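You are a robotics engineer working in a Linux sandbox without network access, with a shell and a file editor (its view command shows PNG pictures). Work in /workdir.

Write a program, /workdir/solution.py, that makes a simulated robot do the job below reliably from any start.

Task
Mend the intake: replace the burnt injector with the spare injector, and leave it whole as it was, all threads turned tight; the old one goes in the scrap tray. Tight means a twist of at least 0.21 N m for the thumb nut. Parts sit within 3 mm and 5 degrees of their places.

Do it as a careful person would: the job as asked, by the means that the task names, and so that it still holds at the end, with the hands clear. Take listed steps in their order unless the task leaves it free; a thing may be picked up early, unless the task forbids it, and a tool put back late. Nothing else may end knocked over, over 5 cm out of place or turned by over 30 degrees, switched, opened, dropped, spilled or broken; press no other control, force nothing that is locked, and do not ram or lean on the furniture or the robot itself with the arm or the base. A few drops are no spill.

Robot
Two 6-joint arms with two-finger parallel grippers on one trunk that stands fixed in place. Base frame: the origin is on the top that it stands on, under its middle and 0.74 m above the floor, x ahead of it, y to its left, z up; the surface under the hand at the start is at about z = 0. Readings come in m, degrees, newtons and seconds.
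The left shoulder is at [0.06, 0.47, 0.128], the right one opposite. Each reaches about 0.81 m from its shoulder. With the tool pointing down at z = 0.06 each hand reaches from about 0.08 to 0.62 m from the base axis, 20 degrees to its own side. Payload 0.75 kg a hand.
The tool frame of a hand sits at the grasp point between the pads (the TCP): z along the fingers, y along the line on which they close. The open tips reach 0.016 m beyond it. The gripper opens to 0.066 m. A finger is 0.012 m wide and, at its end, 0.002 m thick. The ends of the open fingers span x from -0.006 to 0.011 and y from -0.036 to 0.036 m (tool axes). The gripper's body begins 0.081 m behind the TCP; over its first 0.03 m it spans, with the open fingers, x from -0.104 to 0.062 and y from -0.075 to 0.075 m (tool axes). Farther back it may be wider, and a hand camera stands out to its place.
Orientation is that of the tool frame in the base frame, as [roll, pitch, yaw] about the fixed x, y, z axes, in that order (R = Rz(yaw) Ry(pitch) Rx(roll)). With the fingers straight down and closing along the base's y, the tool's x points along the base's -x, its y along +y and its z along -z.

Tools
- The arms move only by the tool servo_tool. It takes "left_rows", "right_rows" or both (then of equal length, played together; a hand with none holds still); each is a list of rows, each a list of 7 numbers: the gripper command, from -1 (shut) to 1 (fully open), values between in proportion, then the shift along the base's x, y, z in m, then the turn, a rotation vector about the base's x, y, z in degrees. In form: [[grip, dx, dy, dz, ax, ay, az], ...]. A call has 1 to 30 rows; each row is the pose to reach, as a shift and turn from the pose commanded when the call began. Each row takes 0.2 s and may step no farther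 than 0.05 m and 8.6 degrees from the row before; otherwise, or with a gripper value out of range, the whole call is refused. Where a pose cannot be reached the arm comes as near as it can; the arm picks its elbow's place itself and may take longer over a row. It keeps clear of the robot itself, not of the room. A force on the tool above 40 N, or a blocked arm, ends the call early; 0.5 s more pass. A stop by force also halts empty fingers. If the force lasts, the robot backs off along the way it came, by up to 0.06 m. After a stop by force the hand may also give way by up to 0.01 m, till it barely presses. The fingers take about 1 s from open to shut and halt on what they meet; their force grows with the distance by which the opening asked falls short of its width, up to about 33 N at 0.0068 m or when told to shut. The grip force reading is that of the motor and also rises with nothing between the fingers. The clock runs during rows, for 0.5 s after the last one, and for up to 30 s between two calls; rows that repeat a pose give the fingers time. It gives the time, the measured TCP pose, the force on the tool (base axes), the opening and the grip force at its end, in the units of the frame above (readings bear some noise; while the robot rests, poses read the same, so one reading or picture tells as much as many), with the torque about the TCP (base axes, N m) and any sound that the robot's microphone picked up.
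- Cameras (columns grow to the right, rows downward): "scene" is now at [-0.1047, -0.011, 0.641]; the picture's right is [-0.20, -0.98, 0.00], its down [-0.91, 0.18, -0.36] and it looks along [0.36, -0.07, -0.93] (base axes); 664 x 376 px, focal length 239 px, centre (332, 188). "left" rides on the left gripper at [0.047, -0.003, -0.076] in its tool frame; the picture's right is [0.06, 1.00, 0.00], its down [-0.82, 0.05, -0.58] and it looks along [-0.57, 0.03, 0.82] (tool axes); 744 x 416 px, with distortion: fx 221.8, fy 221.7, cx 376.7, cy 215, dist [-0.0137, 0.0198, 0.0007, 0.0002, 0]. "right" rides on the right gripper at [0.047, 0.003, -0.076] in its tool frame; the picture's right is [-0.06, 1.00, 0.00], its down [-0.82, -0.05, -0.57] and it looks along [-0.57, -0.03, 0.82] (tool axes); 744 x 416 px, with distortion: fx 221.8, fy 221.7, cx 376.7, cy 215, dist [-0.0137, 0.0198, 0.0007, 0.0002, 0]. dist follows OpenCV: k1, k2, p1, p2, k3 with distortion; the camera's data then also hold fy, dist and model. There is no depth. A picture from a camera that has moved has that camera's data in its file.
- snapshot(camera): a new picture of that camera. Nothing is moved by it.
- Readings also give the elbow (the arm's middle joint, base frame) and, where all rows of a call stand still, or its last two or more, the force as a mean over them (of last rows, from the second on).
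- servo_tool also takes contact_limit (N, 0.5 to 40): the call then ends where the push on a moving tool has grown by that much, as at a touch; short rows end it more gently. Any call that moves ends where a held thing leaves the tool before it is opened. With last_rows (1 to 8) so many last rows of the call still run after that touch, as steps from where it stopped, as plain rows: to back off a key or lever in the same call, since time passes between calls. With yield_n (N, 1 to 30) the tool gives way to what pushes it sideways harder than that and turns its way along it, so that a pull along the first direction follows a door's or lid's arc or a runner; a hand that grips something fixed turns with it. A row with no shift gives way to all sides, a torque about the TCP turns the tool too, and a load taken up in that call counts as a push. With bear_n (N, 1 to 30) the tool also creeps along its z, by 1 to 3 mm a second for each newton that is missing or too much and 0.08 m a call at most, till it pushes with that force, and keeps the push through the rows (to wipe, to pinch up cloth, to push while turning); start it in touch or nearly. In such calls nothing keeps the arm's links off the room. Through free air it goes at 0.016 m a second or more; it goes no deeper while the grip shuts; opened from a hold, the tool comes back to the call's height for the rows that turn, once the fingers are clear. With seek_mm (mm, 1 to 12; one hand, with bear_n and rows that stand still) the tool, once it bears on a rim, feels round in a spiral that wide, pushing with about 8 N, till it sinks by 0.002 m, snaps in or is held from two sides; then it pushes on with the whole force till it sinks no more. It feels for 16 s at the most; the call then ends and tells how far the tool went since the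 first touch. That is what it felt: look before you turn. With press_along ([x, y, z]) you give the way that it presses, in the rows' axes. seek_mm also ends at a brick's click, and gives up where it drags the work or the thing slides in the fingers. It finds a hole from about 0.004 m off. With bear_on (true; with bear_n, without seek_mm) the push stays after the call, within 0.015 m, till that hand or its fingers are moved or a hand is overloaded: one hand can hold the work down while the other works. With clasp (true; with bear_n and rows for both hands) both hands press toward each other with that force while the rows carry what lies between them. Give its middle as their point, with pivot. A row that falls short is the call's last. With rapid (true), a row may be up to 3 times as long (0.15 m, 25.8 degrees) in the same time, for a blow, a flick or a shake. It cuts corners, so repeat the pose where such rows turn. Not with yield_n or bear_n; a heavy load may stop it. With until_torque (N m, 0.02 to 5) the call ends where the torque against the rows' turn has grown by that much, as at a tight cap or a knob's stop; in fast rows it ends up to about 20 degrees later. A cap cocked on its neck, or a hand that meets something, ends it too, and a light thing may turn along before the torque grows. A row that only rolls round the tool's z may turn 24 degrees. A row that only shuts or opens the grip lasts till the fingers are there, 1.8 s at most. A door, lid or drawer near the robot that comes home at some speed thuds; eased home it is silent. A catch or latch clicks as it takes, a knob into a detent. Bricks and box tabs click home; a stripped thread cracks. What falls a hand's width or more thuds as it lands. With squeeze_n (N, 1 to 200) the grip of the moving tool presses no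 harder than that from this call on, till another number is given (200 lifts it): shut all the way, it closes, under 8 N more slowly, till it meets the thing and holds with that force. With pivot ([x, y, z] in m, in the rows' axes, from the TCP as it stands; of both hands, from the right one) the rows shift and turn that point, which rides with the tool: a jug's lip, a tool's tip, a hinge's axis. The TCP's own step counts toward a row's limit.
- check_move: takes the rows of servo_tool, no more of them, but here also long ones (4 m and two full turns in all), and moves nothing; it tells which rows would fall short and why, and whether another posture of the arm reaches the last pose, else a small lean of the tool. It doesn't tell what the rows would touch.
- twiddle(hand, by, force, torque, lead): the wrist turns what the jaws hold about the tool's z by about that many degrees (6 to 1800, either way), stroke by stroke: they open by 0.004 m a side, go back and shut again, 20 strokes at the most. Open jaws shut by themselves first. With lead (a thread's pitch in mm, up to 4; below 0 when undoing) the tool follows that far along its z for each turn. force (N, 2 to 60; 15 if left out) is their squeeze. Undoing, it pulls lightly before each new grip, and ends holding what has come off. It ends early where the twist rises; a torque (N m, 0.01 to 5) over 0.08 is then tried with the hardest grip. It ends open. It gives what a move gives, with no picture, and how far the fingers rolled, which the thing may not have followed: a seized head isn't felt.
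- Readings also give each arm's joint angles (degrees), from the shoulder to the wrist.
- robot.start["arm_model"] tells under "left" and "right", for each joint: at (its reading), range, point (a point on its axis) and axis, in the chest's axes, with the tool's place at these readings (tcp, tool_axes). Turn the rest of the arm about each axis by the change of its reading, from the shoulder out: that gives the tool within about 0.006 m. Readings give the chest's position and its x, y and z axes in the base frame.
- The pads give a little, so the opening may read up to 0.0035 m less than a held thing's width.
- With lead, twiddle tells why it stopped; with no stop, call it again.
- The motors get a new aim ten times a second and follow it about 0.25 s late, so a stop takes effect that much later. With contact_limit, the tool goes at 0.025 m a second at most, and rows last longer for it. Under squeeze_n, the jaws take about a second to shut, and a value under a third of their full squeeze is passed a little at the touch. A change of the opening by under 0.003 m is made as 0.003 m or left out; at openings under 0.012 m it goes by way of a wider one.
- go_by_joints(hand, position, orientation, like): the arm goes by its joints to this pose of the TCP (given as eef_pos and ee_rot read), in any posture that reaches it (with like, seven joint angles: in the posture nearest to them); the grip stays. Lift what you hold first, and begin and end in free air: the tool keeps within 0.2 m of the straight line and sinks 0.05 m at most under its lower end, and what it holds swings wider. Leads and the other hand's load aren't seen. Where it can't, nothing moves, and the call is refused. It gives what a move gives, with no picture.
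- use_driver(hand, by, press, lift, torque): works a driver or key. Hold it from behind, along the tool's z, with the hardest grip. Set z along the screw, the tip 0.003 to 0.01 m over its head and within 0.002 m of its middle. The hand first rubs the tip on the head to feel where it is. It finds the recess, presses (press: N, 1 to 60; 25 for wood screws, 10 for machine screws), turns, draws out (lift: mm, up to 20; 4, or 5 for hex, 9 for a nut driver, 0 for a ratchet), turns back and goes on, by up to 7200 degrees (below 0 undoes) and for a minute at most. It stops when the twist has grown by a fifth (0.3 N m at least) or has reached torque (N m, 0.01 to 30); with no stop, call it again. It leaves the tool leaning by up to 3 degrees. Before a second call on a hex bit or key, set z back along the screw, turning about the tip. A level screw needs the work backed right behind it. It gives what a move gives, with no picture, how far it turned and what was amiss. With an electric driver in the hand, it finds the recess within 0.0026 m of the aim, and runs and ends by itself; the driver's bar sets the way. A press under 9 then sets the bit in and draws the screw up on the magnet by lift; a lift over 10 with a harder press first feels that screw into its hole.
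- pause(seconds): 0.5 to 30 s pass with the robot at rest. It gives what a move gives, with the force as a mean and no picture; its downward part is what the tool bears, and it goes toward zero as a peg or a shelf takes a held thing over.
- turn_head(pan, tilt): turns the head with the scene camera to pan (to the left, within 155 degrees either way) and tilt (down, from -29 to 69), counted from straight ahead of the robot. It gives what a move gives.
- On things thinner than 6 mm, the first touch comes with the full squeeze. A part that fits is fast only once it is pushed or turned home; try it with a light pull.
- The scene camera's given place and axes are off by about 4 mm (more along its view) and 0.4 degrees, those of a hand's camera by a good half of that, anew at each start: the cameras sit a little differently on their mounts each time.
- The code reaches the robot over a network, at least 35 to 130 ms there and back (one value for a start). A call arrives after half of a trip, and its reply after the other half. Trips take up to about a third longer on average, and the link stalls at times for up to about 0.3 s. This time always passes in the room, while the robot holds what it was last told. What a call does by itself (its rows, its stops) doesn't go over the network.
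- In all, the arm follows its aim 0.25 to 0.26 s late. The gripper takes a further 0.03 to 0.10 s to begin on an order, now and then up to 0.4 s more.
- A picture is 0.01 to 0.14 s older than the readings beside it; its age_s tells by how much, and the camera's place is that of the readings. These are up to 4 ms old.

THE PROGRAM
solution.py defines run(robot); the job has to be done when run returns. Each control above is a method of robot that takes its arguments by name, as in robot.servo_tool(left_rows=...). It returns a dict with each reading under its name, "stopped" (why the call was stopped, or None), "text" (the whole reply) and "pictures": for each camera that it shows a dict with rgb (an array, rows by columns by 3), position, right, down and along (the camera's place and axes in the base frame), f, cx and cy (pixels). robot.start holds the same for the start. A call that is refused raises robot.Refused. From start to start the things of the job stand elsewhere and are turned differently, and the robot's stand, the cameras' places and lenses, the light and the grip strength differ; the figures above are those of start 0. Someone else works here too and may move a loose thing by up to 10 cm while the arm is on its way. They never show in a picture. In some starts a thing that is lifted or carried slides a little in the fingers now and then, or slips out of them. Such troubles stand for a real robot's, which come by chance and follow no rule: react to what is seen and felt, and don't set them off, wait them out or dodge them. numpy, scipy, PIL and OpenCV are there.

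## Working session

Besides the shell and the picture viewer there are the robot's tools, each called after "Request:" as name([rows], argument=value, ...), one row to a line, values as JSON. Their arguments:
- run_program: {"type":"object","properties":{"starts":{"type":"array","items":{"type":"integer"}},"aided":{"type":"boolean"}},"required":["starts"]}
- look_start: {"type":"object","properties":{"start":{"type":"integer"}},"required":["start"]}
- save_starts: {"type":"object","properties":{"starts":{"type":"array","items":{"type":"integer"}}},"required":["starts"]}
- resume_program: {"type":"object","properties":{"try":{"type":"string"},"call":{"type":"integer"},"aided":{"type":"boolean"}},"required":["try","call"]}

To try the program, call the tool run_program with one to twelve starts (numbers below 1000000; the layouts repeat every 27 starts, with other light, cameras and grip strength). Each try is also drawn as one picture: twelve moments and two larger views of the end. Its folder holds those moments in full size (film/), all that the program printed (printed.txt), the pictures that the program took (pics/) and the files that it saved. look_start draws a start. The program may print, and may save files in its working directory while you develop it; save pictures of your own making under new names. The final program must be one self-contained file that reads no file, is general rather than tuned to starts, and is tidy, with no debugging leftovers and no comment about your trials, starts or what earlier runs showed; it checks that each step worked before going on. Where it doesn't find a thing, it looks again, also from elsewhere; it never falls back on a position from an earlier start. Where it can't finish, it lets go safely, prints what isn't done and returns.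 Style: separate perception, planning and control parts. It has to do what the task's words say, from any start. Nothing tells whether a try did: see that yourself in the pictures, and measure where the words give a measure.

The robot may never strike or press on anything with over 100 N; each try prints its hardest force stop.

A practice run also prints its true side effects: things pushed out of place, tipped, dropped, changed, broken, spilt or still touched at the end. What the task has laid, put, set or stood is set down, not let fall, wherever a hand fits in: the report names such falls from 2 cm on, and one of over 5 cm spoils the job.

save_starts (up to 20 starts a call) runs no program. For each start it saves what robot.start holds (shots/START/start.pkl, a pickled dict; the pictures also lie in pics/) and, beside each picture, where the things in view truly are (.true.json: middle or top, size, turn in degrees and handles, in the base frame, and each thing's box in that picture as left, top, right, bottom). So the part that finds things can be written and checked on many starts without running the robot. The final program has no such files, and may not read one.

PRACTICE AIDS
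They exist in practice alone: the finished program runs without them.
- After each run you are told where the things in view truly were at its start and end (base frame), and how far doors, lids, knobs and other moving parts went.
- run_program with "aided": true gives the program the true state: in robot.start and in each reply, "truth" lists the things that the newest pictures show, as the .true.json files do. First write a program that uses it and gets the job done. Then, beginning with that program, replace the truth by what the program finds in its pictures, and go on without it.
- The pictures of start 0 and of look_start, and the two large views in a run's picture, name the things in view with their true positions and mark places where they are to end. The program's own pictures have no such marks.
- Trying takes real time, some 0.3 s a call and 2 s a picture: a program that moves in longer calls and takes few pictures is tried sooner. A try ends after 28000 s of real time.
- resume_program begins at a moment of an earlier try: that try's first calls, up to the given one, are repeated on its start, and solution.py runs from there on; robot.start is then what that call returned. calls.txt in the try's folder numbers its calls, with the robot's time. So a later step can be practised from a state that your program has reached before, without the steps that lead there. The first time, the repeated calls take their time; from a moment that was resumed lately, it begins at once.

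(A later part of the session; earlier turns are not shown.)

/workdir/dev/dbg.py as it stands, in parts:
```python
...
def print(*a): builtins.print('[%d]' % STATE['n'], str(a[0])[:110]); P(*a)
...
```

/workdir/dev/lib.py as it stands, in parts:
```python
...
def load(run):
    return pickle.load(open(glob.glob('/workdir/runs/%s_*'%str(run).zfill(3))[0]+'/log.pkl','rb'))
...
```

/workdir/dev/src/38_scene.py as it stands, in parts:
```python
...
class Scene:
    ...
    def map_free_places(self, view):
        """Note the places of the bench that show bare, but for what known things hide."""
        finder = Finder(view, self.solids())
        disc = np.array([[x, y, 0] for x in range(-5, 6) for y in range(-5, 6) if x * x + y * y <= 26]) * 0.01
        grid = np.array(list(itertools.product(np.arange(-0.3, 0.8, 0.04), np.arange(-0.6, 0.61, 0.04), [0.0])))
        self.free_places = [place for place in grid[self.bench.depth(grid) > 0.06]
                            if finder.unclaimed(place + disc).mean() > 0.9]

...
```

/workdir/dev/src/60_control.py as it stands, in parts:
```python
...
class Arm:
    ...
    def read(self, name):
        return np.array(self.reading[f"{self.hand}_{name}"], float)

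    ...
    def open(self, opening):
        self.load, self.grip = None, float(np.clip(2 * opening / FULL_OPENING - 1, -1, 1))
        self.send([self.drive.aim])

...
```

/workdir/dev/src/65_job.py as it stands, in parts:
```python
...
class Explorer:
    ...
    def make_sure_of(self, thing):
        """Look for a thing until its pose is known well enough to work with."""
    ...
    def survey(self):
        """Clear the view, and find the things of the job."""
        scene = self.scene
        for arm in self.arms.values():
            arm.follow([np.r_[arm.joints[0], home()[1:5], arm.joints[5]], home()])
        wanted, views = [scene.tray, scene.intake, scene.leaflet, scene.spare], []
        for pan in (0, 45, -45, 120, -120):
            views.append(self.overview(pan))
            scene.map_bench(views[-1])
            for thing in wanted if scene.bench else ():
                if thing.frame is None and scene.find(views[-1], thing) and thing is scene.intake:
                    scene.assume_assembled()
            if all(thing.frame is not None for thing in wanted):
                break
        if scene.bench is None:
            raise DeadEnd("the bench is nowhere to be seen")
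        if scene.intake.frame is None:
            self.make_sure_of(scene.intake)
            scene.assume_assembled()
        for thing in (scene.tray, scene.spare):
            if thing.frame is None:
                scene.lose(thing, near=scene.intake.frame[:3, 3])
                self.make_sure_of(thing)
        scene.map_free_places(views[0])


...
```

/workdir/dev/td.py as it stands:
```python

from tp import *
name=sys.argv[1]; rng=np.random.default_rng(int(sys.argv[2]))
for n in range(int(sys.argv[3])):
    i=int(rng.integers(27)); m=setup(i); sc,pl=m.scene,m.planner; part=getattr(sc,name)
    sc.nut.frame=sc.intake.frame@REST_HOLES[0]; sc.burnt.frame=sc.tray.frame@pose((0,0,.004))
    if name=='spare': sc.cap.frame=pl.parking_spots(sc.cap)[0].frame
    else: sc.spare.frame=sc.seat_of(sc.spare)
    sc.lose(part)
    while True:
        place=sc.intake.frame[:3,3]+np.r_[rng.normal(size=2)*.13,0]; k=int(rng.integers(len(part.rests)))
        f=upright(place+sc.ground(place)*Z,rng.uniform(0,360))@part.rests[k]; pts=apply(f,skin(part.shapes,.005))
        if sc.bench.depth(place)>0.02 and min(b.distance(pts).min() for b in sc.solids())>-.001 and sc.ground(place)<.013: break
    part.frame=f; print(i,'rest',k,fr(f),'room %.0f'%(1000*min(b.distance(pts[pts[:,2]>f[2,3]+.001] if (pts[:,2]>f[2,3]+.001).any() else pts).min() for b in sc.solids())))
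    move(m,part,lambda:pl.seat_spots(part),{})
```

```bash
cd /workdir/dev; cat ed.py; python3 - <<'E'
import re
p='src/65_job.py'; s=open(p).read()
old="""        scene.map_free_places(views[0])
"""
new="""        self.make_sure_of(scene.spare)
        scene.map_free_places(views[0])
"""
assert old in s
s=s.replace(old,new); open(p,'w').write(s)
E
sh b.sh; cat dbg.py; cat mis.py; cat rep.py
(export OMP_NUM_THREADS=1; timeout 500 python3 td.py nut 1 16 > /tmp/td_nut.txt 2>&1 & timeout 500 python3 td.py cap 1 16 > /tmp/td_cap.txt 2>&1; wait)
cat /tmp/td_nut.txt /tmp/td_cap.txt
```

```text
def sub(f,a,b,n=1):
    f='/workdir/dev/src/'+f; s=open(f).read(); assert a in s,(f,a); open(f,'w').write(s.replace(a,b,n))
def cut(f,a,b,new):
    f='/workdir/dev/src/'+f; s=open(f).read(); i=s.index(a); j=s.index(b,i) if b else len(s); open(f,'w').write(s[:i]+new+s[j:])


# ---- development harness (not part of the final program)
import pickle, time, functools, traceback
np.set_printoptions(suppress=True, linewidth=220, precision=1)
LOG = []; STATE = dict(t0=time.process_time(), m=None, truth={}, n=0, t=0.)
import builtins
_F = []
def _f():
    if not _F: _F.append(open('dbg.txt', 'w'))
    return _F[0]
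def P(*a): builtins.print('[%3d %4.0f]' % (STATE['n'], STATE['t']), *a, file=_f(), flush=True)
def print(*a): builtins.print('[%d]' % STATE['n'], str(a[0])[:110]); P(*a)
def tr(name):
    t = STATE['truth'].get(name)
    return '' if t is None else 'TRUE %s y%s t%s' % (np.array(t.get('centre', t.get('top'))) * 1000, t['yaw'], t.get('tilt'))
def fr(f): return 'None' if f is None else '%s y%.1f t%.1f' % (f[:3, 3] * 1000, heading(f[:, 0]), angle_between(f[:3, 2], Z))
def hook(cls, name):
    def deco(fn):
        old = getattr(cls, name); setattr(cls, name, lambda self, *a, **k: fn(old, self, *a, **k))
    return deco
LAST = []
_fit = fit
def fit(*a, **k):
    m = _fit(*a, **k); LAST.append(m); return m
def shares():
    s = ' '.join('%.2f/%d' % (m.share, m.count) for m in LAST); LAST.clear(); return s
def keep(view, tag):
    m = STATE['m']; sc = m.scene
    LOG.append(dict(tag='%d %s' % (STATE['n'], tag), rgb=view.rgb, frame=view.frame, focal=view.focal, centre=view.centre, lens=view.lens,
                    things={t.name: t.frame for t in [sc.intake, sc.tray, sc.leaflet, *sc.parts]}, truth=dict(STATE['truth']),
                    tool=m.arm and m.arm.tool, opening=m.arm and m.arm.opening, load=m.arm and m.arm.load and m.arm.load.frame))
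@hook(HandEstimate, 'observe')
def _(old, self, view, *a):
    LAST.clear(); before = self.tool(self.joints); r = old(self, view, *a); s, t = difference(self.tool(self.joints), before)
    P('  look#%d' % len(LOG), shares(), r, s * 1000, t); return r
@hook(Explorer, 'look')
def _(old, self, *a, **k):
    v = old(self, *a, **k); keep(v, self.arm.hand); return v
@hook(Explorer, 'overview')
def _(old, self, pan):
    v = old(self, pan); keep(v, 'head%d' % pan); return v
@hook(Scene, 'find')
def _(old, self, view, thing):
    LAST.clear(); r = old(self, view, thing); P('  find#%d' % (len(LOG) - 1), thing.name, r, fr(thing.frame), shares(), tr(thing.name.replace('scrap tray', 'intake scrap'))); return r
@hook(Scene, 'track')
def _(old, self, view, thing, *a):
    n = len(LAST); r = old(self, view, thing, *a); P('  track', thing.name, r, fr(thing.frame), ' '.join('%.2f/%d' % (m.share, m.count) for m in LAST[n:]), tr(thing.name)); return r
@hook(Scene, 'track_in_hand')
def _(old, self, view, tool, load):
    LAST.clear(); b = load.frame; r = old(self, view, tool, load); s, t = difference(load.frame, b)
    name = next(p.name for p in self.parts if p.shapes is load.shapes)
    P('  inhand', r, shares(), s * 1000, t, fr(tool @ load.frame), tr(name)); return r
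@hook(Planner, 'take')
def _(old, self, part, goals):
    t0 = time.process_time(); c = old(self, part, goals); g = c and c.grasp; T = c and c.spot.frame @ g.frame
    P('TRANSFER', part.name, g and (g.hand, 'lean %.0f' % lean(T), 'yaw %.0f' % heading(-T[:, 0]), round(g.width, 4), round(c.opening - g.width, 4), round(g.cost, 1)), '%.1fs' % (time.process_time() - t0)); return c
@hook(Planner, 'leave')
def _(old, self, part, goals, held):
    t0 = time.process_time(); c = old(self, part, goals, held); s = c and c.spot
    P('SPOT', s and fr(s.frame), s and 'lean %.0f' % lean(s.frame @ held.frame), '' if s in goals else 'STOPOVER', 'TUMBLE' if s and s.tumbles_to is not None else '', '%.1fs' % (time.process_time() - t0)); return c
@hook(Planner, 'strokes')
def _(old, self):
    s = old(self); P('STROKES', s); return s
@hook(Arm, 'press_down')
def _(old, self, goal, *a):
    e0 = difference(self.tool, goal)[0] * 1000; r = old(self, goal, *a); P('  press', r, 'from', e0, 'to', difference(self.tool, goal)[0] * 1000, 'F', self.read('wrist_force')); return r
@hook(Arm, 'shut')
def _(old, self, *a):
    r = old(self, *a); P('  shut', r, round(self.opening * 1000, 1), self.read('finger_force'), self.tool[:3, 3] * 1000); return r
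@hook(Mechanic, 'turn_nut')
def _(old, self, *a, **k):
    r = old(self, *a, **k); P('  turn', r, 'j7 %.0f rise %.1f' % (self.arm.joints[5], self.nut_rise() * 1000), 'F', self.arm.read('wrist_force'), 'Tz', self.arm.read('torque')[2], tr('thumb nut')); return r
@hook(Mechanic, 'nut_is_free')
def _(old, self):
    r = old(self); P('  free', r); return r
@hook(Mechanic, '__init__')
def _(old, self, robot):
    old(self, robot); STATE['m'] = self
class Spy:
    def __init__(self, robot): self._r = robot; self.start = robot.start; self.Refused = robot.Refused
    def __getattr__(self, name):
        f = getattr(self._r, name)
        def call(**k):
            if MISCHIEF: k = MISCHIEF(self, name, k) or k
            r = f(**k); STATE['n'] += 1; STATE['t'] = r.get('time_s', STATE['t'])
            for t in r.get('truth', []): STATE['truth'][t['name']] = t
            if r.get('stopped'): P('  STOP', r['stopped'][:90])
            extra = [l for l in r.get('text', '').split('\n') if 'sound' in l or 'heard' in l or 'short' in l]
            if extra: P('  TEXT', extra)
            return r
        return call
MISCHIEF = None
_run = run
def run(robot):
    try: _run(Spy(robot))
    except Exception: builtins.print(traceback.format_exc()[-700:]); P(traceback.format_exc())
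    finally:
        pickle.dump(LOG, open('log.pkl', 'wb')); P('cpu %.0f s, looks %d' % (time.process_time() - STATE['t0'], len(LOG)))

import random as _r, os as _os
_rng = _r.Random(_os.urandom(8))
MIS = dict(part=_rng.choice(MIS_PARTS), carry=_rng.choice([1, 2]), phase=_rng.choice(['lift', 'travel', 'over']), done=False, n=0, last=None, calls=0)
if 'injector' in MIS['part']: MIS['carry'] = 1
def MISCHIEF(spy, name, k):
    m = STATE['m']
    if MIS['done'] or name != 'servo_tool' or not (m and m.arm and m.arm.load): return
    if next(p.name for p in m.scene.parts if p.shapes is m.arm.load.shapes) != MIS['part']: return
    if m.arm.load is not MIS['last']: MIS['last'] = m.arm.load; MIS['n'] += 1; MIS['calls'] = 0
    MIS['calls'] += 1
    if MIS['n'] != MIS['carry'] or MIS['calls'] != dict(lift=1, travel=2, over=3)[MIS['phase']]: return
    MIS['done'] = True; key = m.arm.hand + '_rows'; rows = k[key]
    cut = 0 if MIS['phase'] == 'over' else _rng.randrange(len(rows) // 3, len(rows))
    print('DROP %s carry %d %s row %d/%d' % (MIS['part'], MIS['carry'], MIS['phase'], cut, len(rows)))
    new = rows[:cut + 1] + [[0.5] + rows[cut][1:]] * 3 + [[-1.0] + rows[cut][1:]] * 2
    spy._r.servo_tool(**{key: new[-30:]}) if len(new) <= 30 else None
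    base = np.array(rows[cut][1:]); Rb = rotation(base[3:])
    return {key: [[-1.0, *(np.array(r[1:4]) - base[:3]).tolist(), *rotation_vector(rotation(r[4:]) @ Rb.T).tolist()] for r in rows[cut:]]} if len(new) <= 30 else None
import sys,glob,re
for r in sys.argv[1:]:
  for d in sorted(glob.glob('/workdir/runs/%s*'%r.zfill(3))):
    print('==',d.split('/')[-1]); T=open(d+'/dbg.txt').read().split('\n'); pr=[]
    for l in T:
        if re.search(r'Setback|Stopped|could not|Traceback|Error|File |TEXT',l) or ('STOP' in l and 'torque grew' not in l) or ('TRANSFER' in l and not re.search("'lean [0-2]'",l)) or 'DROP' in l: print('  ',l.rstrip()[:150])
        m=re.search(r'press (\w+) from \[(.*?)\] to \[(.*?)\]',l)
        if m: pr.append('%.0f>%.0f'%(float(m.group(2).split()[2]),float(m.group(3).split()[2])))
    turns=[l for l in T if '  turn ' in l][-2:]
    print('   press',' '.join(pr),'| tight',[re.sub(r'.*turn (\w+) j7 (\S+).*Tz (\S+) .*y(\S+) t.*',r'\1 j\2 T\3 y\4',l) for l in turns],T[-2][11:])
12 rest 2 [-126.   27.   31.] y58 t180 room -0
    thumb nut       left  w15+13 lean 45 yaw  -32 -> [ 20. 200.  21.] y-90 t105 lean 30 STOP TUMBLE routes 5/369 5/369 1.0+0.6+1.1s
    thumb nut       left  w28+13 lean 43 yaw  180 -> [120.  14. 134.] y180 t0 lean 30  routes 3/161 5/369 0.8+0.0+1.1s
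7 rest 1 [  53. -164.    7.] y-129 t73 room -0
    thumb nut       right w28+13 lean 13 yaw  -39 -> [120.  14. 134.] y-150 t0 lean 60  routes 3/369 3/187 1.3+0.6+0.2s
1 rest 0 [ 54. 127.   0.] y-77 t0 room -1
    thumb nut       left  w28+13 lean  0 yaw  133 -> [120.  14. 134.] y60 t0 lean  0  routes 3/369 3/195 0.2+0.0+0.5s
18 rest 1 [ 14. 145.   7.] y29 t73 room -0
    thumb nut       left  w28+13 lean  2 yaw  119 -> [ 20. 200.   7.] y-90 t73 lean  2 STOP routes 3/369 3/145 2.2+0.7+0.7s
    thumb nut       left  w28+13 lean 43 yaw  180 -> [120.  14. 134.] y180 t0 lean 30  routes 3/65 5/369 0.6+0.0+0.5s
5 rest 0 [411. -51.   0.] y-13 t0 room -0
    thumb nut       left  w28+13 lean 45 yaw -103 -> [ 380. -114.  134.] y-150 t0 lean 45  routes 3/369 3/194 4.9+0.6+0.4s
24 rest 0 [279. -89.   0.] y152 t0 room -0
    thumb nut       right w28+13 lean  0 yaw   92 -> [120. -86. 134.] y30 t0 lean  0  routes 3/369 3/195 0.1+0.0+0.2s
15 rest 1 [153. 166.   7.] y-29 t73 room -0
    thumb nut       left  w28+13 lean 17 yaw   61 -> [220. 200.   7.] y-90 t73 lean 17 STOP routes 3/369 3/56 3.0+0.7+0.3s
    thumb nut       left  w28+13 lean 43 yaw   -0 -> [120.  14. 134.] y-30 t0 lean 30  routes 3/87 3/231 0.8+0.0+0.6s
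25 rest 2 [106.  -8.  43.] y88 t180 room -0
    thumb nut       right w15+13 lean 45 yaw  118 -> [ 420. -400.   21.] y0 t105 lean 30 STOP TUMBLE routes 3/369 3/150 7.2+0.9+0.9s
    thumb nut       right w28+13 lean 43 yaw  -90 -> [120.  14. 134.] y0 t0 lean 30  routes 3/86 3/277 0.6+0.0+0.6s
18 rest 0 [208. -33.   0.] y114 t0 room -0
    thumb nut       left  w28+13 lean  0 yaw  -36 -> [120.  14. 134.] y-120 t0 lean  0  routes 3/369 3/195 0.2+0.0+0.4s
10 rest 1 [ -4. 237.   7.] y38 t73 room -0
    thumb nut       left  w28+13 lean  2 yaw  128 -> [180.  80.   7.] y90 t73 lean  2 STOP routes 3/369 3/145 1.9+0.8+0.4s
    thumb nut       left  w28+13 lean 43 yaw  180 -> [ 30. 136. 134.] y-150 t0 lean 30  routes 3/65 3/192 0.6+0.0+0.4s
9 rest 0 [ 35. 162.   0.] y-68 t0 room -0
    thumb nut       left  w28+13 lean  0 yaw -128 -> [120.  14. 134.] y150 t0 lean  0  routes 3/369 3/242 0.1+0.0+0.4s
17 rest 2 [278. 100.  31.] y-1 t180 room -0
    thumb nut       left  w15+13 lean 30 yaw   89 -> [300. 280.  21.] y135 t105 lean 45 STOP TUMBLE routes 3/369 3/99 2.9+0.6+0.3s
    thumb nut       left  w28+13 lean 43 yaw   45 -> [120.  14. 134.] y180 t0 lean 30  routes 3/107 3/227 0.6+0.0+0.6s
5 rest 0 [355. -39.   0.] y46 t0 room -0
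    thumb nut       left  w28+13 lean 15 yaw   76 -> [380. 320.   0.] y-90 t0 lean 15 STOP routes 3/369 3/129 8.5+2.2+0.3s
    thumb nut       left  w28+13 lean 45 yaw -120 -> [ 380. -114.  134.] y-150 t0 lean 45  routes 3/73 3/194 1.8+0.6+0.3s
3 rest 1 [287. 111.   7.] y164 t73 room -0
    thumb nut       left  w28+7 lean 28 yaw -106 -> [380.  86. 134.] y90 t0 lean 45  routes 3/369 3/207 1.1+0.5+0.4s
5 rest 0 [ 457. -259.    0.] y113 t0 room -0
    thumb nut       right w28+13 lean  0 yaw   23 -> [ 380. -114.  134.] y-60 t0 lean  0  routes 3/369 3/195 0.0+0.0+0.4s
24 rest 2 [ 121. -196.   31.] y176 t180 room -0
    thumb nut       right w15+13 lean 45 yaw   -4 -> [ 180. -240.   21.] y45 t105 lean 30 STOP TUMBLE routes 3/369 3/75 1.4+0.8+0.2s
    thumb nut       right w28+13 lean 43 yaw  -45 -> [120. -86. 134.] y0 t0 lean 30  routes 3/86 3/195 0.6+0.0+0.6s
12 rest 4 [-126.   27.   23.] y58 t180 room -9
    fuel cap        left  w22+13 lean 15 yaw  148 -> [ 20. 200.  23.] y45 t180 lean 15 STOP routes 3/379 3/70 6.4+4.0+0.9s
    fuel cap        right w22+13 lean 30 yaw  120 -> [  60. -200.   26.] y-90 t155 lean  9 STOP routes 3/369 3/247 3.6+2.0+0.9s
    fuel cap        right w9+13 lean 50 yaw   -0 -> [  60. -200.   32.] y90 t45 lean 60 STOP TUMBLE routes 3/90 3/93 2.2+2.3+0.3s
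    fuel cap        right w22+13 lean  0 yaw  180 -> [120.  50. 121.] y0 t0 lean  0  routes 3/85 3/210 0.0+0.0+0.6s
7 rest 2 [162. -56.  11.] y69 t90 room -8
    fuel cap        left  w9+13 lean 21 yaw  -25 -> [220. 240.   5.] y0 t30 lean 47 STOP TUMBLE routes 3/369 3/249 2.5+2.0+0.9s
    fuel cap        left  w22+13 lean  0 yaw  -90 -> [120.  50. 121.] y0 t0 lean  0  routes 3/106 3/181 0.0+0.0+0.4s
21 rest 3 [234. -89.  26.] y-44 t155 room -0
    fuel cap        right w22+13 lean  5 yaw -134 -> [ 180. -240.   26.] y45 t155 lean  5 STOP routes 3/369 3/65 2.2+2.2+0.2s
    fuel cap        right w9+13 lean 50 yaw  135 -> [ 180. -240.   32.] y0 t45 lean 60 STOP TUMBLE routes 3/90 3/93 1.8+2.0+0.4s
    fuel cap        right w22+13 lean  0 yaw   90 -> [120.  50. 121.] y0 t0 lean  0  routes 3/85 3/181 0.0+0.0+0.2s
23 rest 4 [153. 259.  23.] y-38 t180 room -9
    fuel cap        left  w22+13 lean 15 yaw   82 -> [340. 320.  26.] y-45 t155 lean 14 STOP routes 3/369 3/61 3.2+2.3+0.3s
    fuel cap        left  w9+13 lean 50 yaw   45 -> [220. 280.  32.] y-45 t45 lean 60 STOP TUMBLE routes 3/90 3/143 2.1+2.0+0.3s
    fuel cap        left  w22+13 lean  0 yaw -135 -> [120. 100. 121.] y0 t0 lean  0  routes 3/85 3/181 0.0+0.0+0.3s
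21 rest 3 [-35. 165.  26.] y59 t155 room 0
    fuel cap        left  w22+13 lean  5 yaw  -31 -> [220. 200.  26.] y135 t155 lean  5 STOP routes 3/369 3/97 2.2+1.9+0.4s
    fuel cap        left  w9+13 lean 50 yaw -135 -> [220. 200.  32.] y-45 t45 lean 60 STOP TUMBLE routes 3/105 3/93 2.1+2.0+0.7s
    fuel cap        left  w22+13 lean  0 yaw -135 -> [120.  50. 121.] y0 t0 lean  0  routes 3/123 3/181 0.0+0.0+0.9s
22 rest 0 [120.   8.  12.] y64 t0 room -9
    fuel cap        left  w9+13 lean 33 yaw  -33 -> [220. 120.   0.] y-90 t0 lean 33 STOP routes 3/369 3/96 4.0+2.0+0.5s
    fuel cap        left  w22+13 lean  0 yaw  180 -> [120. -50. 121.] y0 t0 lean  0  routes 3/77 3/181 0.0+0.0+0.4s
18 rest 0 [-65.  93.   0.] y-48 t0 room -9
    fuel cap        left  w9+13 lean 30 yaw -138 -> [ 20. 200.   0.] y0 t0 lean 30 STOP routes 5/369 3/75 2.6+2.0+0.8s
    fuel cap        left  w22+13 lean  0 yaw  -90 -> [120.  50. 121.] y0 t0 lean  0  routes 3/77 3/181 0.0+0.0+0.4s
11 rest 0 [200. 381.   0.] y73 t0 room -9
    fuel cap        left  w22+13 lean 15 yaw  -17 -> [120.  50. 121.] y0 t0 lean 15  routes 3/369 3/209 0.0+0.0+0.3s
2 rest 3 [ 197. -159.   26.] y-152 t155 room 0
    fuel cap        right w22+13 lean  5 yaw  -62 -> [ 180. -320.   26.] y45 t155 lean  5 STOP routes 3/369 3/72 2.3+2.3+0.4s
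    fuel cap        right w9+13 lean 50 yaw  135 -> [ 300. -400.   32.] y180 t45 lean 60 STOP TUMBLE routes 3/90 3/90 2.0+1.9+0.4s
    fuel cap        right w22+13 lean  0 yaw  -90 -> [120. -50. 121.] y0 t0 lean  0  routes 3/85 3/215 0.0+0.0+0.9s
8 rest 2 [-31. 108.  11.] y106 t90 room -8
    fuel cap        left  w9+7 lean 30 yaw -164 -> [ 20. 200.  18.] y-0 t110 lean 10 STOP TUMBLE routes 3/369 3/91 5.2+3.3+0.9s
    fuel cap        left  w9+13 lean 15 yaw  -90 -> [ 20. 200.   5.] y-45 t30 lean 45 STOP TUMBLE routes 3/75 3/60 2.2+1.9+0.3s
    fuel cap        left  w22+13 lean  0 yaw -135 -> [120.   0. 121.] y0 t0 lean  0  routes 3/77 3/260 0.0+0.0+0.6s
17 rest 4 [237.  19.  23.] y111 t180 room -9
    fuel cap        left  w22+13 lean 15 yaw  171 -> [300. 280.  26.] y135 t155 lean 14 STOP routes 3/369 3/96 2.3+2.0+0.4s
    fuel cap        left  w9+13 lean 50 yaw -135 -> [220. 200.  32.] y-45 t45 lean 60 STOP TUMBLE routes 3/90 3/93 1.8+1.8+0.3s
    fuel cap        left  w22+13 lean  0 yaw -135 -> [120.  50. 121.] y0 t0 lean  0  routes 3/127 3/181 0.0+0.0+0.5s
3 rest 1 [471. 136.  11.] y-4 t90 room -8
    fuel cap        left  w9+13 lean 21 yaw  -90 -> [420. 480.   5.] y180 t30 lean 47 STOP TUMBLE routes 3/369 3/124 2.1+1.9+0.2s
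    fuel cap        left  w22+13 lean  0 yaw   90 -> [380.  50. 121.] y180 t0 lean  0  routes 3/77 3/181 0.0+0.0+0.2s
18 rest 2 [203. 221.  11.] y6 t90 room -8
    fuel cap        left  w9+13 lean 15 yaw  -84 -> [340. 440.   5.] y0 t30 lean 45 STOP TUMBLE routes 3/369 5/369 2.1+1.9+1.1s
    fuel cap        left  w22+13 lean  0 yaw  -90 -> [120.  50. 121.] y0 t0 lean  0  routes 3/77 3/310 0.0+0.0+0.5s
24 rest 1 [ -1. 323.  11.] y-142 t90 room -8
    fuel cap        left  w9+13 lean 15 yaw  -52 -> [220. 280.   5.] y90 t30 lean 45 STOP TUMBLE routes 3/369 3/73 2.5+2.0+0.4s
    fuel cap        left  w22+13 lean  0 yaw   -0 -> [120. -50. 121.] y0 t0 lean  0  routes 3/77 3/181 0.0+0.0+0.3s
22 rest 1 [ 60. 109.  11.] y134 t90 room -8
    fuel cap        left  w9+13 lean 15 yaw   44 -> [220. 240.   5.] y45 t30 lean 45 STOP TUMBLE routes 3/369 3/98 2.2+1.9+0.3s
    fuel cap        left  w22+13 lean  0 yaw  -45 -> [120. -50. 121.] y0 t0 lean  0  routes 3/77 3/181 0.0+0.0+0.3s
26 rest 2 [142. 121.  23.] y-50 t90 room -8
    fuel cap        left  w9+13 lean 33 yaw -132 -> [ 20. 200.   5.] y-90 t30 lean 33 STOP TUMBLE routes 3/369 3/74 2.3+1.8+0.3s
    fuel cap        left  w22+13 lean  0 yaw  180 -> [120.  50. 121.] y0 t0 lean  0  routes 3/77 3/185 0.0+0.0+0.5s
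```

Request:
run_program(starts=[41,23,25,12,32,37,40,30,49,26,51,34], aided=true)

```text
start 41: the program ran to its end; ended at 517 s after 340 calls; force stops 0; side effects: none; picture: runs/026_start41/film.png
truly, at the start (base frame, m): spare injector middle [0.194, 0.153, 0.034], turned 132.0 degrees; fuel cap middle [0.12, -0.055, 0.133], turned -90.0 degrees; thumb nut middle [0.12, -0.086, 0.143], turned -90.0 degrees; burnt injector middle [0.113, -0.05, 0.1], turned -90.0 degrees; intake scrap top [0.077, -0.259, 0.004], turned -99.0 degrees; injector change leaflet middle [0.283, -0.149, 0.133], turned -90.0 degrees
truly, at the end (base frame, m): spare injector middle [0.113, -0.05, 0.1], turned -90.0 degrees; fuel cap middle [0.12, -0.056, 0.133], turned -89.0 degrees; thumb nut middle [0.12, -0.086, 0.143], turned -138.0 degrees; burnt injector middle [0.07, -0.262, 0.038], turned -69.0 degrees; intake scrap top [0.077, -0.259, 0.004], turned -99.0 degrees; injector change leaflet middle [0.283, -0.149, 0.133], turned -90.0 degrees
[338] The intake is mended.

start 23: the program ran to its end; ended at 564 s after 376 calls; force stops 0; side effects: none; picture: runs/026_start23/film.png
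truly, at the start (base frame, m): spare injector middle [0.168, 0.196, 0.009], turned 47.0 degrees; fuel cap middle [0.12, 0.095, 0.133], turned -90.0 degrees; thumb nut middle [0.12, 0.064, 0.143], turned -90.0 degrees; burnt injector middle [0.113, 0.1, 0.1], turned -90.0 degrees; intake scrap top [0.044, -0.171, 0.004], turned -55.0 degrees
truly, at the end (base frame, m): spare injector middle [0.113, 0.1, 0.1], turned -90.0 degrees; fuel cap middle [0.12, 0.094, 0.133], turned -90.0 degrees; thumb nut middle [0.12, 0.064, 0.144], turned -69.0 degrees; burnt injector middle [0.04, -0.178, 0.038], turned -24.0 degrees; intake scrap top [0.044, -0.171, 0.004], turned -55.0 degrees
[374] The intake is mended.

start 25: the program ran to its end; ended at 501 s after 331 calls; force stops 0; side effects: none; picture: runs/026_start25/film.png
truly, at the start (base frame, m): spare injector middle [-0.001, 0.251, 0.034], turned 164.0 degrees; fuel cap middle [0.12, 0.045, 0.133], turned -90.0 degrees; thumb nut middle [0.12, 0.014, 0.143], turned -90.0 degrees; burnt injector middle [0.113, 0.05, 0.1], turned -90.0 degrees; intake scrap top [0.173, -0.251, 0.004], turned -59.0 degrees; injector change leaflet middle [0.296, 0.114, 0.133], turned -87.0 degrees; scrap tray middle [0.173, -0.251, 0.023], turned -59.0 degrees
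truly, at the end (base frame, m): spare injector middle [0.113, 0.05, 0.1], turned -90.0 degrees; fuel cap middle [0.12, 0.045, 0.133], turned -90.0 degrees; thumb nut middle [0.12, 0.014, 0.143], turned -105.0 degrees; burnt injector middle [0.167, -0.247, 0.038], turned -119.0 degrees; intake scrap top [0.173, -0.251, 0.004], turned -59.0 degrees; scrap tray middle [0.173, -0.251, 0.023], turned -59.0 degrees
[329] The intake is mended.

start 12: the program ran to its end; ended at 503 s after 335 calls; force stops 0; side effects: none; picture: runs/026_start12/film.png
truly, at the start (base frame, m): spare injector middle [0.162, 0.151, 0.034], turned 35.0 degrees; fuel cap middle [0.12, 0.045, 0.133], turned -90.0 degrees; thumb nut middle [0.12, 0.014, 0.143], turned -90.0 degrees; burnt injector middle [0.113, 0.05, 0.1], turned -90.0 degrees; intake scrap top [0.22, -0.219, 0.004], turned -88.0 degrees; injector change leaflet middle [0.329, 0.157, 0.133], turned -98.0 degrees; scrap tray middle [0.22, -0.219, 0.023], turned -88.0 degrees
truly, at the end (base frame, m): spare injector middle [0.112, 0.05, 0.1], turned -90.0 degrees; fuel cap middle [0.118, 0.045, 0.133], turned -87.0 degrees; thumb nut middle [0.12, 0.014, 0.143], turned -87.0 degrees; burnt injector middle [0.214, -0.215, 0.038], turned -118.0 degrees; intake scrap top [0.22, -0.219, 0.004], turned -88.0 degrees; injector change leaflet middle [0.329, 0.157, 0.133], turned -98.0 degrees; scrap tray middle [0.22, -0.219, 0.023], turned -88.0 degrees
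[300] Setback while trying to turn the thumb nut tight: stopped in row 6 (left hand): the arm was blocked (hand on s
[333] The intake is mended.

start 32: the program ran to its end; ended at 588 s after 394 calls; force stops 0; side effects: none; picture: runs/026_start32/film.png
truly, at the start (base frame, m): spare injector middle [0.346, -0.319, 0.034], turned 100.0 degrees; fuel cap middle [0.38, -0.145, 0.133], turned 90.0 degrees; thumb nut middle [0.38, -0.114, 0.143], turned 90.0 degrees; burnt injector middle [0.387, -0.15, 0.1], turned 90.0 degrees; intake scrap top [0.404, 0.162, 0.004], turned 101.0 degrees; injector change leaflet middle [0.194, -0.148, 0.133], turned 87.0 degrees; scrap tray middle [0.404, 0.162, 0.023], turned 101.0 degrees
truly, at the end (base frame, m): spare injector middle [0.387, -0.15, 0.1], turned 90.0 degrees; fuel cap middle [0.38, -0.144, 0.133], turned 90.0 degrees; thumb nut middle [0.38, -0.114, 0.143], turned 163.0 degrees; burnt injector middle [0.41, 0.164, 0.038], turned 101.0 degrees; intake scrap top [0.404, 0.162, 0.004], turned 101.0 degrees; injector change leaflet middle [0.194, -0.148, 0.133], turned 87.0 degrees
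[265] Setback while trying to fit the thumb nut: stopped in row 8 (right hand): the arm was blocked (hand on somethi
[277] Setback while trying to fit the thumb nut: the thumb nut isn't where it was.
[283] Setback while trying to fit the thumb nut: the thumb nut isn't where it was.
[392] The intake is mended.

start 37: the program ran to its end; ended at 682 s after 524 calls; force stops 0; side effects: none; picture: runs/026_start37/film.png
truly, at the start (base frame, m): spare injector middle [0.188, 0.04, 0.034], turned -87.0 degrees; fuel cap middle [0.03, 0.105, 0.133], turned 90.0 degrees; thumb nut middle [0.03, 0.136, 0.143], turned 90.0 degrees; burnt injector middle [0.037, 0.1, 0.1], turned 90.0 degrees; intake scrap top [0.118, 0.255, 0.004], turned 87.0 degrees; scrap tray middle [0.118, 0.255, 0.023], turned 87.0 degrees
truly, at the end (base frame, m): spare injector middle [0.037, 0.1, 0.1], turned 90.0 degrees; fuel cap middle [0.03, 0.105, 0.133], turned 90.0 degrees; thumb nut middle [0.03, 0.136, 0.143], turned 174.0 degrees; burnt injector middle [0.125, 0.255, 0.038], turned 107.0 degrees; intake scrap top [0.118, 0.254, 0.004], turned 87.0 degrees; scrap tray middle [0.118, 0.254, 0.023], turned 87.0 degrees
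[522] The intake is mended.

start 40: the program ran to its end; ended at 524 s after 382 calls; force stops 0; side effects: none; picture: runs/026_start40/film.png
truly, at the start (base frame, m): spare injector middle [0.093, 0.036, 0.034], turned -63.0 degrees; fuel cap middle [0.03, 0.105, 0.133], turned 90.0 degrees; thumb nut middle [0.03, 0.136, 0.143], turned 90.0 degrees; burnt injector middle [0.037, 0.1, 0.1], turned 90.0 degrees; intake scrap top [0.111, 0.254, 0.004], turned 74.0 degrees; scrap tray middle [0.111, 0.254, 0.023], turned 74.0 degrees
truly, at the end (base frame, m): spare injector middle [0.037, 0.1, 0.1], turned 90.0 degrees; fuel cap middle [0.03, 0.105, 0.133], turned 90.0 degrees; thumb nut middle [0.03, 0.136, 0.143], turned 166.0 degrees; burnt injector middle [0.12, 0.253, 0.038], turned 97.0 degrees; intake scrap top [0.111, 0.254, 0.004], turned 74.0 degrees
[380] The intake is mended.

start 30: the program ran to its end; ended at 544 s after 385 calls; force stops 0; side effects: none; picture: runs/026_start30/film.png
truly, at the start (base frame, m): spare injector middle [0.534, -0.063, 0.034], turned 57.0 degrees; fuel cap middle [0.38, 0.055, 0.133], turned 90.0 degrees; thumb nut middle [0.38, 0.086, 0.143], turned 90.0 degrees; burnt injector middle [0.387, 0.05, 0.1], turned 90.0 degrees; intake scrap top [0.392, 0.319, 0.004], turned 98.0 degrees; injector change leaflet middle [0.177, -0.042, 0.133], turned 90.0 degrees; scrap tray middle [0.392, 0.319, 0.023], turned 98.0 degrees
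truly, at the end (base frame, m): spare injector middle [0.387, 0.05, 0.1], turned 89.0 degrees; fuel cap middle [0.38, 0.055, 0.133], turned 90.0 degrees; thumb nut middle [0.38, 0.086, 0.143], turned 14.0 degrees; burnt injector middle [0.398, 0.324, 0.038], turned 129.0 degrees; intake scrap top [0.392, 0.319, 0.004], turned 98.0 degrees; scrap tray middle [0.392, 0.319, 0.023], turned 98.0 degrees
[190] Setback while trying to fit the spare injector: the fingers missed the spare injector.
[383] The intake is mended.

start 49: the program ran to its end; ended at 502 s after 328 calls; force stops 0; side effects: none; picture: runs/026_start49/film.png
truly, at the start (base frame, m): spare injector middle [0.017, 0.144, 0.034], turned 168.0 degrees; fuel cap middle [0.12, -0.055, 0.133], turned -90.0 degrees; thumb nut middle [0.12, -0.086, 0.143], turned -90.0 degrees; burnt injector middle [0.113, -0.05, 0.1], turned -90.0 degrees; intake scrap top [0.059, -0.241, 0.004], turned -63.0 degrees
truly, at the end (base frame, m): spare injector middle [0.113, -0.05, 0.1], turned -90.0 degrees; fuel cap middle [0.12, -0.055, 0.133], turned -90.0 degrees; thumb nut middle [0.12, -0.086, 0.143], turned -62.0 degrees; burnt injector middle [0.052, -0.24, 0.038], turned -93.0 degrees; intake scrap top [0.059, -0.241, 0.004], turned -63.0 degrees
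[326] The intake is mended.

start 26: the program ran to its end; ended at 510 s after 327 calls; force stops 0; side effects: none; picture: runs/026_start26/film.png
truly, at the start (base frame, m): spare injector middle [0.081, 0.156, 0.034], turned -138.0 degrees; fuel cap middle [0.12, 0.045, 0.133], turned -90.0 degrees; thumb nut middle [0.12, 0.014, 0.143], turned -90.0 degrees; burnt injector middle [0.113, 0.05, 0.1], turned -90.0 degrees; intake scrap top [0.217, -0.246, 0.004], turned -81.0 degrees; injector change leaflet middle [0.389, 0.109, 0.133], turned -88.0 degrees; scrap tray middle [0.217, -0.246, 0.023], turned -81.0 degrees
truly, at the end (base frame, m): spare injector middle [0.113, 0.05, 0.1], turned -90.0 degrees; fuel cap middle [0.12, 0.045, 0.133], turned -90.0 degrees; thumb nut middle [0.12, 0.014, 0.143], turned -152.0 degrees; burnt injector middle [0.211, -0.241, 0.038], turned -111.0 degrees; intake scrap top [0.217, -0.246, 0.004], turned -81.0 degrees; scrap tray middle [0.217, -0.246, 0.023], turned -81.0 degrees
[325] The intake is mended.

start 51: the program ran to its end; ended at 489 s after 329 calls; force stops 0; side effects: none; picture: runs/026_start51/film.png
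truly, at the start (base frame, m): spare injector middle [0.104, 0.109, 0.037], turned -109.0 degrees; fuel cap middle [0.12, -0.055, 0.133], turned -90.0 degrees; thumb nut middle [0.12, -0.086, 0.143], turned -90.0 degrees; burnt injector middle [0.113, -0.05, 0.1], turned -90.0 degrees; intake scrap top [0.023, -0.224, 0.004], turned -75.0 degrees
truly, at the end (base frame, m): spare injector middle [0.113, -0.05, 0.1], turned -89.0 degrees; fuel cap middle [0.12, -0.055, 0.133], turned -91.0 degrees; thumb nut middle [0.12, -0.086, 0.143], turned -80.0 degrees; burnt injector middle [0.015, -0.226, 0.038], turned -75.0 degrees; intake scrap top [0.023, -0.224, 0.004], turned -75.0 degrees
[189] Setback while trying to fit the fuel cap: the fuel cap isn't where it was.
[327] The intake is mended.

start 34: the program ran to its end; ended at 490 s after 341 calls; force stops 0; side effects: none; picture: runs/026_start34/film.png
truly, at the start (base frame, m): spare injector middle [0.136, 0.142, 0.034], turned -102.0 degrees; fuel cap middle [0.12, 0.045, 0.133], turned -90.0 degrees; thumb nut middle [0.12, 0.014, 0.143], turned -90.0 degrees; burnt injector middle [0.113, 0.05, 0.1], turned -90.0 degrees; intake scrap top [0.103, -0.255, 0.004], turned -58.0 degrees; injector change leaflet middle [0.342, -0.073, 0.133], turned -97.0 degrees; scrap tray middle [0.103, -0.255, 0.023], turned -58.0 degrees
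truly, at the end (base frame, m): spare injector middle [0.113, 0.05, 0.1], turned -90.0 degrees; fuel cap middle [0.12, 0.045, 0.133], turned -90.0 degrees; thumb nut middle [0.12, 0.014, 0.143], turned -78.0 degrees; burnt injector middle [0.095, -0.257, 0.038], turned -89.0 degrees; intake scrap top [0.103, -0.255, 0.004], turned -58.0 degrees
[339] The intake is mended.
```

```bash
cd /workdir/dev; python3 rep.py 26
```

```text
== 026_start12
   [298  450]   STOP stopped in row 6 (left hand): the arm was blocked (hand on something outside); the command
   [300  452] Setback while trying to turn the thumb nut tight: stopped in row 6 (left hand): the arm was blocked (hand on something outside); the comman
   press 4>-1 5>-1 4>2 26>1 23>0 10>0 | tight ['True j134 T-0.38 y-86.0', 'True j-22 T-0.03 y-87.0'] cpu 78 s, looks 63
== 026_start23
   [126  203] SPOT [180. -40.   0.] y45.0 t0.0 lean 0 STOPOVER  0.4s
   [177  284] SPOT [300.  360.    9.8] y180.0 t90.0 lean 0 STOPOVER  0.4s
   [188  298] TRANSFER spare injector ('left', 'lean 30', 'yaw -91', 0.0116, 0.013, 3.0) 0.4s
   [201  320] SPOT [300. 360.   0.] y-90.0 t0.0 lean 60 STOPOVER  0.3s
   press 6>1 6>1 5>2 5>1 6>1 6>2 27>-1 22>-0 9>-0 | tight ['True j-99 T-0.31 y-69.0', 'True j-3 T-0.04 y-69.0'] cpu 89 s, looks 76
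== 026_start25
   press 4>0 5>0 4>2 26>-0 23>8 22>1 10>-2 | tight ['True j122 T-0.34 y-106.0', 'True j1 T-0.25 y-106.0'] cpu 74 s, looks 59
== 026_start26
   press 4>-3 6>-1 6>1 28>-0 22>-1 11>-1 | tight ['False j-59 T0.48 y-151.0', 'True j-1 T-0.25 y-152.0'] cpu 75 s, looks 61
== 026_start30
   [172  263] TRANSFER spare injector ('right', 'lean 30', 'yaw 28', 0.0116, 0.013, 3.0) 0.5s
   [190  290] Setback while trying to fit the spare injector: the fingers missed the spare injector.
   [191  290] TRANSFER spare injector ('right', 'lean 30', 'yaw 57', 0.0116, 0.013, 3.0) 0.3s
   press 5>2 4>-0 5>1 29>21 26>1 24>-0 9>7 11>-0 | tight ['False j-59 T0.19 y14.0', 'True j-2 T-0.53 y14.0'] cpu 76 s, looks 68
== 026_start32
   [114  184] TRANSFER burnt injector ('right', 'lean 30', 'yaw 31', 0.0116, 0.013, 3.0) 2.2s
   [125  202] SPOT [380.   0.   0.] y180.0 t0.0 lean 30 STOPOVER  0.5s
   [263  376]   STOP stopped in row 8 (right hand): the arm was blocked (hand on something outside); the comman
   [265  379] Setback while trying to fit the thumb nut: stopped in row 8 (right hand): the arm was blocked (hand on something outside); the commanded po
   [272  388] TRANSFER thumb nut ('right', 'lean 45', 'yaw 119', 0.015, 0.013, 3.0) 1.7s
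   [277  401] Setback while trying to fit the thumb nut: the thumb nut isn't where it was.
   [278  401] TRANSFER thumb nut ('right', 'lean 43', 'yaw 90', 0.028, 0.013, 0.0) 0.8s
   [283  411] Setback while trying to fit the thumb nut: the thumb nut isn't where it was.
   [284  411] TRANSFER thumb nut ('right', 'lean 43', 'yaw -65', 0.028, 0.013, 0.0) 0.6s
   press 6>0 5>0 5>2 5>1 24>1 22>4 23>11 22>18 22>1 10>-1 | tight ['True j141 T-0.28 y164.0', 'True j19 T-0.18 y163.0'] cpu 95 s, looks 74
== 026_start34
   press 5>1 6>-0 4>2 27>0 23>6 22>17 22>17 24>-0 10>-0 | tight ['True j-116 T-0.11 y-66.0', 'True j-12 T0.0 y-78.0'] cpu 77 s, looks 63
== 026_start37
   press 4>-1 5>0 4>-1 26>2 27>2 28>2 27>2 26>2 24>-0 11>-2 | tight ['True j129 T-0.23 y175.0', 'True j70 T-0.07 y174.0'] cpu 98 s, looks 99
== 026_start40
   press 6>-1 5>-1 4>0 27>0 22>-1 9>-2 | tight ['True j145 T-0.15 y-175.0', 'True j63 T0.01 y166.0'] cpu 83 s, looks 76
== 026_start41
   press 6>-0 5>-1 5>2 26>17 29>-0 19>17 24>1 11>-1 | tight ['True j119 T-0.28 y-138.0', 'True j2 T-0.26 y-138.0'] cpu 78 s, looks 63
== 026_start49
   press 6>1 5>1 6>1 28>7 26>2 22>-1 10>-2 | tight ['True j134 T-0.22 y-62.0', 'True j12 T-0.19 y-62.0'] cpu 76 s, looks 61
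== 026_start51
   [189  297] Setback while trying to fit the fuel cap: the fuel cap isn't where it was.
   press 4>-3 5>1 5>2 26>-0 24>-0 10>-1 | tight ['True j121 T-0.26 y-77.0', 'True j32 T-0.22 y-80.0'] cpu 80 s, looks 62
```

```bash
cd /workdir/runs; awk -F'[][ ]+' '$2>=268 && $2<=333' 026_start12/dbg.txt | cut -c1-210
```

```text
[268  405]   turn False j7 -159 rise 1.9 F [ 0.3  4.  -0.4] Tz 0.1 TRUE [120.  14. 146.] y89.0 t0
[272  410]   look#53 0.63/640 True [ 0.2 -0.1 -0.2] [-0.1  0.  -0.2]
[275  414]   shut True 26.4 19.3 [117.3  13.2 162.7]
[277  419]   turn False j7 -159 rise 1.0 F [ 0.  -5.6 -0.7] Tz 0.09 TRUE [120.  14. 145.] y130.0 t0
[281  424]   look#54 0.63/644 True [ 0.2  0.2 -0. ] [-0. -0. -0.]
[284  427]   shut True 27.0 19.6 [117.6  13.3 160.4]
[286  432]   turn False j7 -159 rise 0.1 F [ 0.6 -1.4  3.5] Tz 0.09 TRUE [120.  14. 144.] y170.0 t0
[290  437]   look#55 0.63/634 True [-0.2 -0.3 -0.2] [0.1 0.  0.3]
[293  440]   shut True 27.0 19.2 [116.9  11.5 164.6]
[295  446]   STOP stopped in row 7 (left hand): the torque grew by the amount asked; the commanded pose is n
[295  446]   turn True j7 -133 rise 0.0 F [ 2.9 -5.9  2.1] Tz -0.27 TRUE [120.  14. 143.] y-87.0 t0
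[298  450]   STOP stopped in row 6 (left hand): the arm was blocked (hand on something outside); the command
[300  452] Setback while trying to turn the thumb nut tight: stopped in row 6 (left hand): the arm was blocked (hand on something outside); the commanded pose is now the measured one.
[301  452]   look#56 0.48/614 True [-0.3  0.4  0.1] [ 0.1 -0.1 -0. ]
[301  452]   track thumb nut True [117.2  13.3 127.7] y89.1 t0.0 0.68/77 TRUE [120.  14. 144.] y-80.0 t0
[301  452]   find#56 thumb nut True [117.2  13.3 127.7] y89.1 t0.0 0.69/75 0.69/77 0.69/75 0.69/77 0.16/68 0.68/77 TRUE [120.  14. 144.] y-80.0 t0
[301  452] STROKES Strokes(hand='left', tight_end=np.int64(-160), loose_end=np.int64(160))
[306  463]   look#57 0.58/715 True [-0.1 -0.7 -0.1] [-0.2 -0.  -0.1]
[306  463]   track thumb nut True [117.3  13.2 127.4] y89.1 t0.0 0.72/69 TRUE [120.  14. 144.] y-80.0 t0
[309  466]   look#58 0.56/671 True [-0.3 -0.1 -0.2] [ 0. -0. -0.]
[309  466]   track thumb nut True [117.2  13.2 126.7] y89.0 t0.0 0.76/71 TRUE [120.  14. 144.] y-80.0 t0
[311  468]   look#59 0.52/573 True [-0.  -0.2 -0.1] [-0. -0. -0.]
[311  468]   track thumb nut True [117.   13.2 127. ] y89.0 t0.0 0.80/70 TRUE [120.  14. 144.] y-80.0 t0
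[313  472]   shut True 27.0 19.6 [117.3  13.1 163.3]
[315  473]   STOP stopped in row 2 (left hand): the torque grew by the amount asked; the commanded pose is n
[315  473]   turn True j7 154 rise 0.0 F [ 0.4  2.9 -1.1] Tz -0.1 TRUE [120.  14. 144.] y-65.0 t0
[319  476]   look#60 0.51/556 True [ 0.2 -0.1 -0.2] [-0.1  0.1 -0.1]
[321  479]   shut True 26.7 18.8 [117.2  13.3 162.3]
[322  480]   STOP stopped in row 3 (left hand): the torque grew by the amount asked; the commanded pose is n
[322  480]   turn True j7 134 rise 0.0 F [ 0.6 -1.1  0. ] Tz -0.38 TRUE [120.  14. 143.] y-86.0 t0
[326  484]   look#61 0.52/462 True [ 1.3 -0.3  0.7] [0.5 0.8 0.5]
[329  487]   shut True 27.0 24.1 [118.4  14.  161.6]
[330  492]   STOP stopped in row 16 (left hand): the torque grew by the amount asked; the commanded pose is 
[330  492]   turn True j7 -22 rise 0.0 F [0.3 0.3 0.5] Tz -0.03 TRUE [120.  14. 143.] y-87.0 t0
[333  495]   look#62 0.58/444 True [ 0.3  0.2 -0.3] [ 0.  -0.1 -0.2]
[333  495]   track thumb nut True [118.4  12.7 127.2] y0.2 t0.0 0.63/70 0.76/73 TRUE [120.  14. 143.] y-87.0 t0
[333  495] The intake is mended.
```

```bash
cd /workdir/runs; python3 - <<'E'
import pickle,numpy as np
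L=pickle.load(open('026_start12/log.pkl','rb'))
for k,e in enumerate(L):
    if k>=38:
        t=e['truth']; print(k,e['tag'],[ (np.round(np.array(t[n]['centre'])*1000).tolist(),t[n]['yaw']) for n in ('fuel cap','spare injector','thumb nut') if n in t], np.round(e['tool'][:3,3]*1000,1), round(e['opening']*1000,1))
E
sed -n 293,302p 026_start12/calls.txt | cut -c1-300; ls 026_start12 | head -20
```

```text
38 187 right [([120.0, 44.0, 153.0], -90.0), ([113.0, 50.0, 100.0], -89.0), ([24.0, 201.0, 16.0], -88.0)] [117.9  51.3 163.7] 20.5
39 201 right [([120.0, 46.0, 133.0], -90.0), ([113.0, 50.0, 100.0], -89.0), ([24.0, 201.0, 16.0], -88.0)] [116.7  54.5 180.5] 34.4
40 202 right [([120.0, 46.0, 133.0], -90.0), ([113.0, 50.0, 100.0], -89.0), ([24.0, 201.0, 16.0], -88.0)] [116.9  54.1 180.8] 34.4
41 207 left [([120.0, 46.0, 133.0], -90.0), ([113.0, 50.0, 100.0], -89.0), ([24.0, 201.0, 16.0], -88.0)] [ 18.3 200.1  88.1] 41.2
42 210 left [([120.0, 46.0, 133.0], -90.0), ([113.0, 50.0, 100.0], -89.0), ([24.0, 201.0, 16.0], -88.0)] [ 20.9 196.8  62.3] 41.2
43 212 left [([120.0, 46.0, 133.0], -90.0), ([113.0, 50.0, 100.0], -89.0), ([24.0, 201.0, 16.0], -88.0)] [ 20.2 198.1  33.9] 41.2
44 216 left [([120.0, 46.0, 133.0], -90.0), ([113.0, 50.0, 100.0], -89.0), ([122.0, 14.0, 176.0], -76.0)] [119.7  11.  196.6] 26.4
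45 218 left [([120.0, 46.0, 133.0], -90.0), ([113.0, 50.0, 100.0], -89.0), ([120.0, 14.0, 155.0], -76.0)] [117.1  11.1 174.6] 26.4
46 230 left [([120.0, 46.0, 133.0], -90.0), ([113.0, 50.0, 100.0], -89.0), ([120.0, 14.0, 149.0], -75.0)] [117.5  11.1 207. ] 41.2
47 233 left [([120.0, 46.0, 133.0], -90.0), ([113.0, 50.0, 100.0], -89.0), ([120.0, 14.0, 149.0], -75.0)] [116.9  13.1 224. ] 41.2
48 235 left [([120.0, 46.0, 133.0], -90.0), ([113.0, 50.0, 100.0], -89.0), ([120.0, 14.0, 149.0], -75.0)] [116.9  13.7 194.6] 41.2
49 237 left [([120.0, 46.0, 133.0], -90.0), ([113.0, 50.0, 100.0], -89.0), ([120.0, 14.0, 149.0], -75.0)] [116.6  13.2 166. ] 41.2
50 247 left [([120.0, 46.0, 133.0], -90.0), ([113.0, 50.0, 100.0], -89.0), ([120.0, 14.0, 149.0], -35.0)] [117.4  14.2 163.1] 41.2
51 255 left [([120.0, 46.0, 133.0], -90.0), ([113.0, 50.0, 100.0], -89.0), ([120.0, 14.0, 148.0], 7.0)] [117.1  12.8 167.8] 40.6
52 264 left [([120.0, 46.0, 133.0], -90.0), ([113.0, 50.0, 100.0], -89.0), ([120.0, 14.0, 147.0], 48.0)] [117.5  12.7 167.3] 40.6
53 272 left [([120.0, 46.0, 133.0], -90.0), ([113.0, 50.0, 100.0], -89.0), ([120.0, 14.0, 146.0], 88.0)] [117.1  13.6 162.5] 41.2
54 281 left [([120.0, 46.0, 133.0], -90.0), ([113.0, 50.0, 100.0], -89.0), ([120.0, 14.0, 145.0], 129.0)] [117.7  14.8 162.2] 40.6
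55 290 left [([120.0, 46.0, 133.0], -90.0), ([113.0, 50.0, 100.0], -89.0), ([120.0, 14.0, 144.0], 170.0)] [116.   13.8 158.9] 40.9
56 301 left [([117.0, 45.0, 133.0], -86.0), ([112.0, 50.0, 100.0], -90.0), ([120.0, 14.0, 144.0], -80.0)] [131.3  21.5 207.7] 40.9
57 306 left [([117.0, 45.0, 133.0], -86.0), ([112.0, 50.0, 100.0], -90.0), ([120.0, 14.0, 144.0], -80.0)] [118.3  13.2 212.8] 40.9
58 309 left [([117.0, 45.0, 133.0], -86.0), ([112.0, 50.0, 100.0], -90.0), ([120.0, 14.0, 144.0], -80.0)] [116.5  13.4 191.4] 40.9
59 311 left [([117.0, 45.0, 133.0], -86.0), ([112.0, 50.0, 100.0], -90.0), ([120.0, 14.0, 144.0], -80.0)] [117.2  12.5 158.8] 40.9
60 319 left [([118.0, 45.0, 133.0], -87.0), ([112.0, 50.0, 100.0], -90.0), ([120.0, 14.0, 144.0], -65.0)] [116.9  13.  157.4] 40.6
61 326 left [([118.0, 45.0, 133.0], -87.0), ([112.0, 50.0, 100.0], -90.0), ([120.0, 14.0, 143.0], -86.0)] [118.2  14.4 156.4] 40.6
62 333 left [([118.0, 45.0, 133.0], -87.0), ([112.0, 50.0, 100.0], -90.0), ([120.0, 14.0, 143.0], -87.0)] [119.1  12.3 211.7] 40.6
293 440.3 s servo_tool
294 444.1 s servo_tool
295 446.1 s servo_tool
296 447.1 s servo_tool
297 447.9 s go_by_joints
298 449.9 s servo_tool
299 450.7 s servo_tool
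300 452.4 s servo_tool
301 452.5 s snapshot
302 455.6 s servo_tool
calls.txt
dbg.txt
film
film.png
log.pkl
pics
printed.txt
solution.py
```

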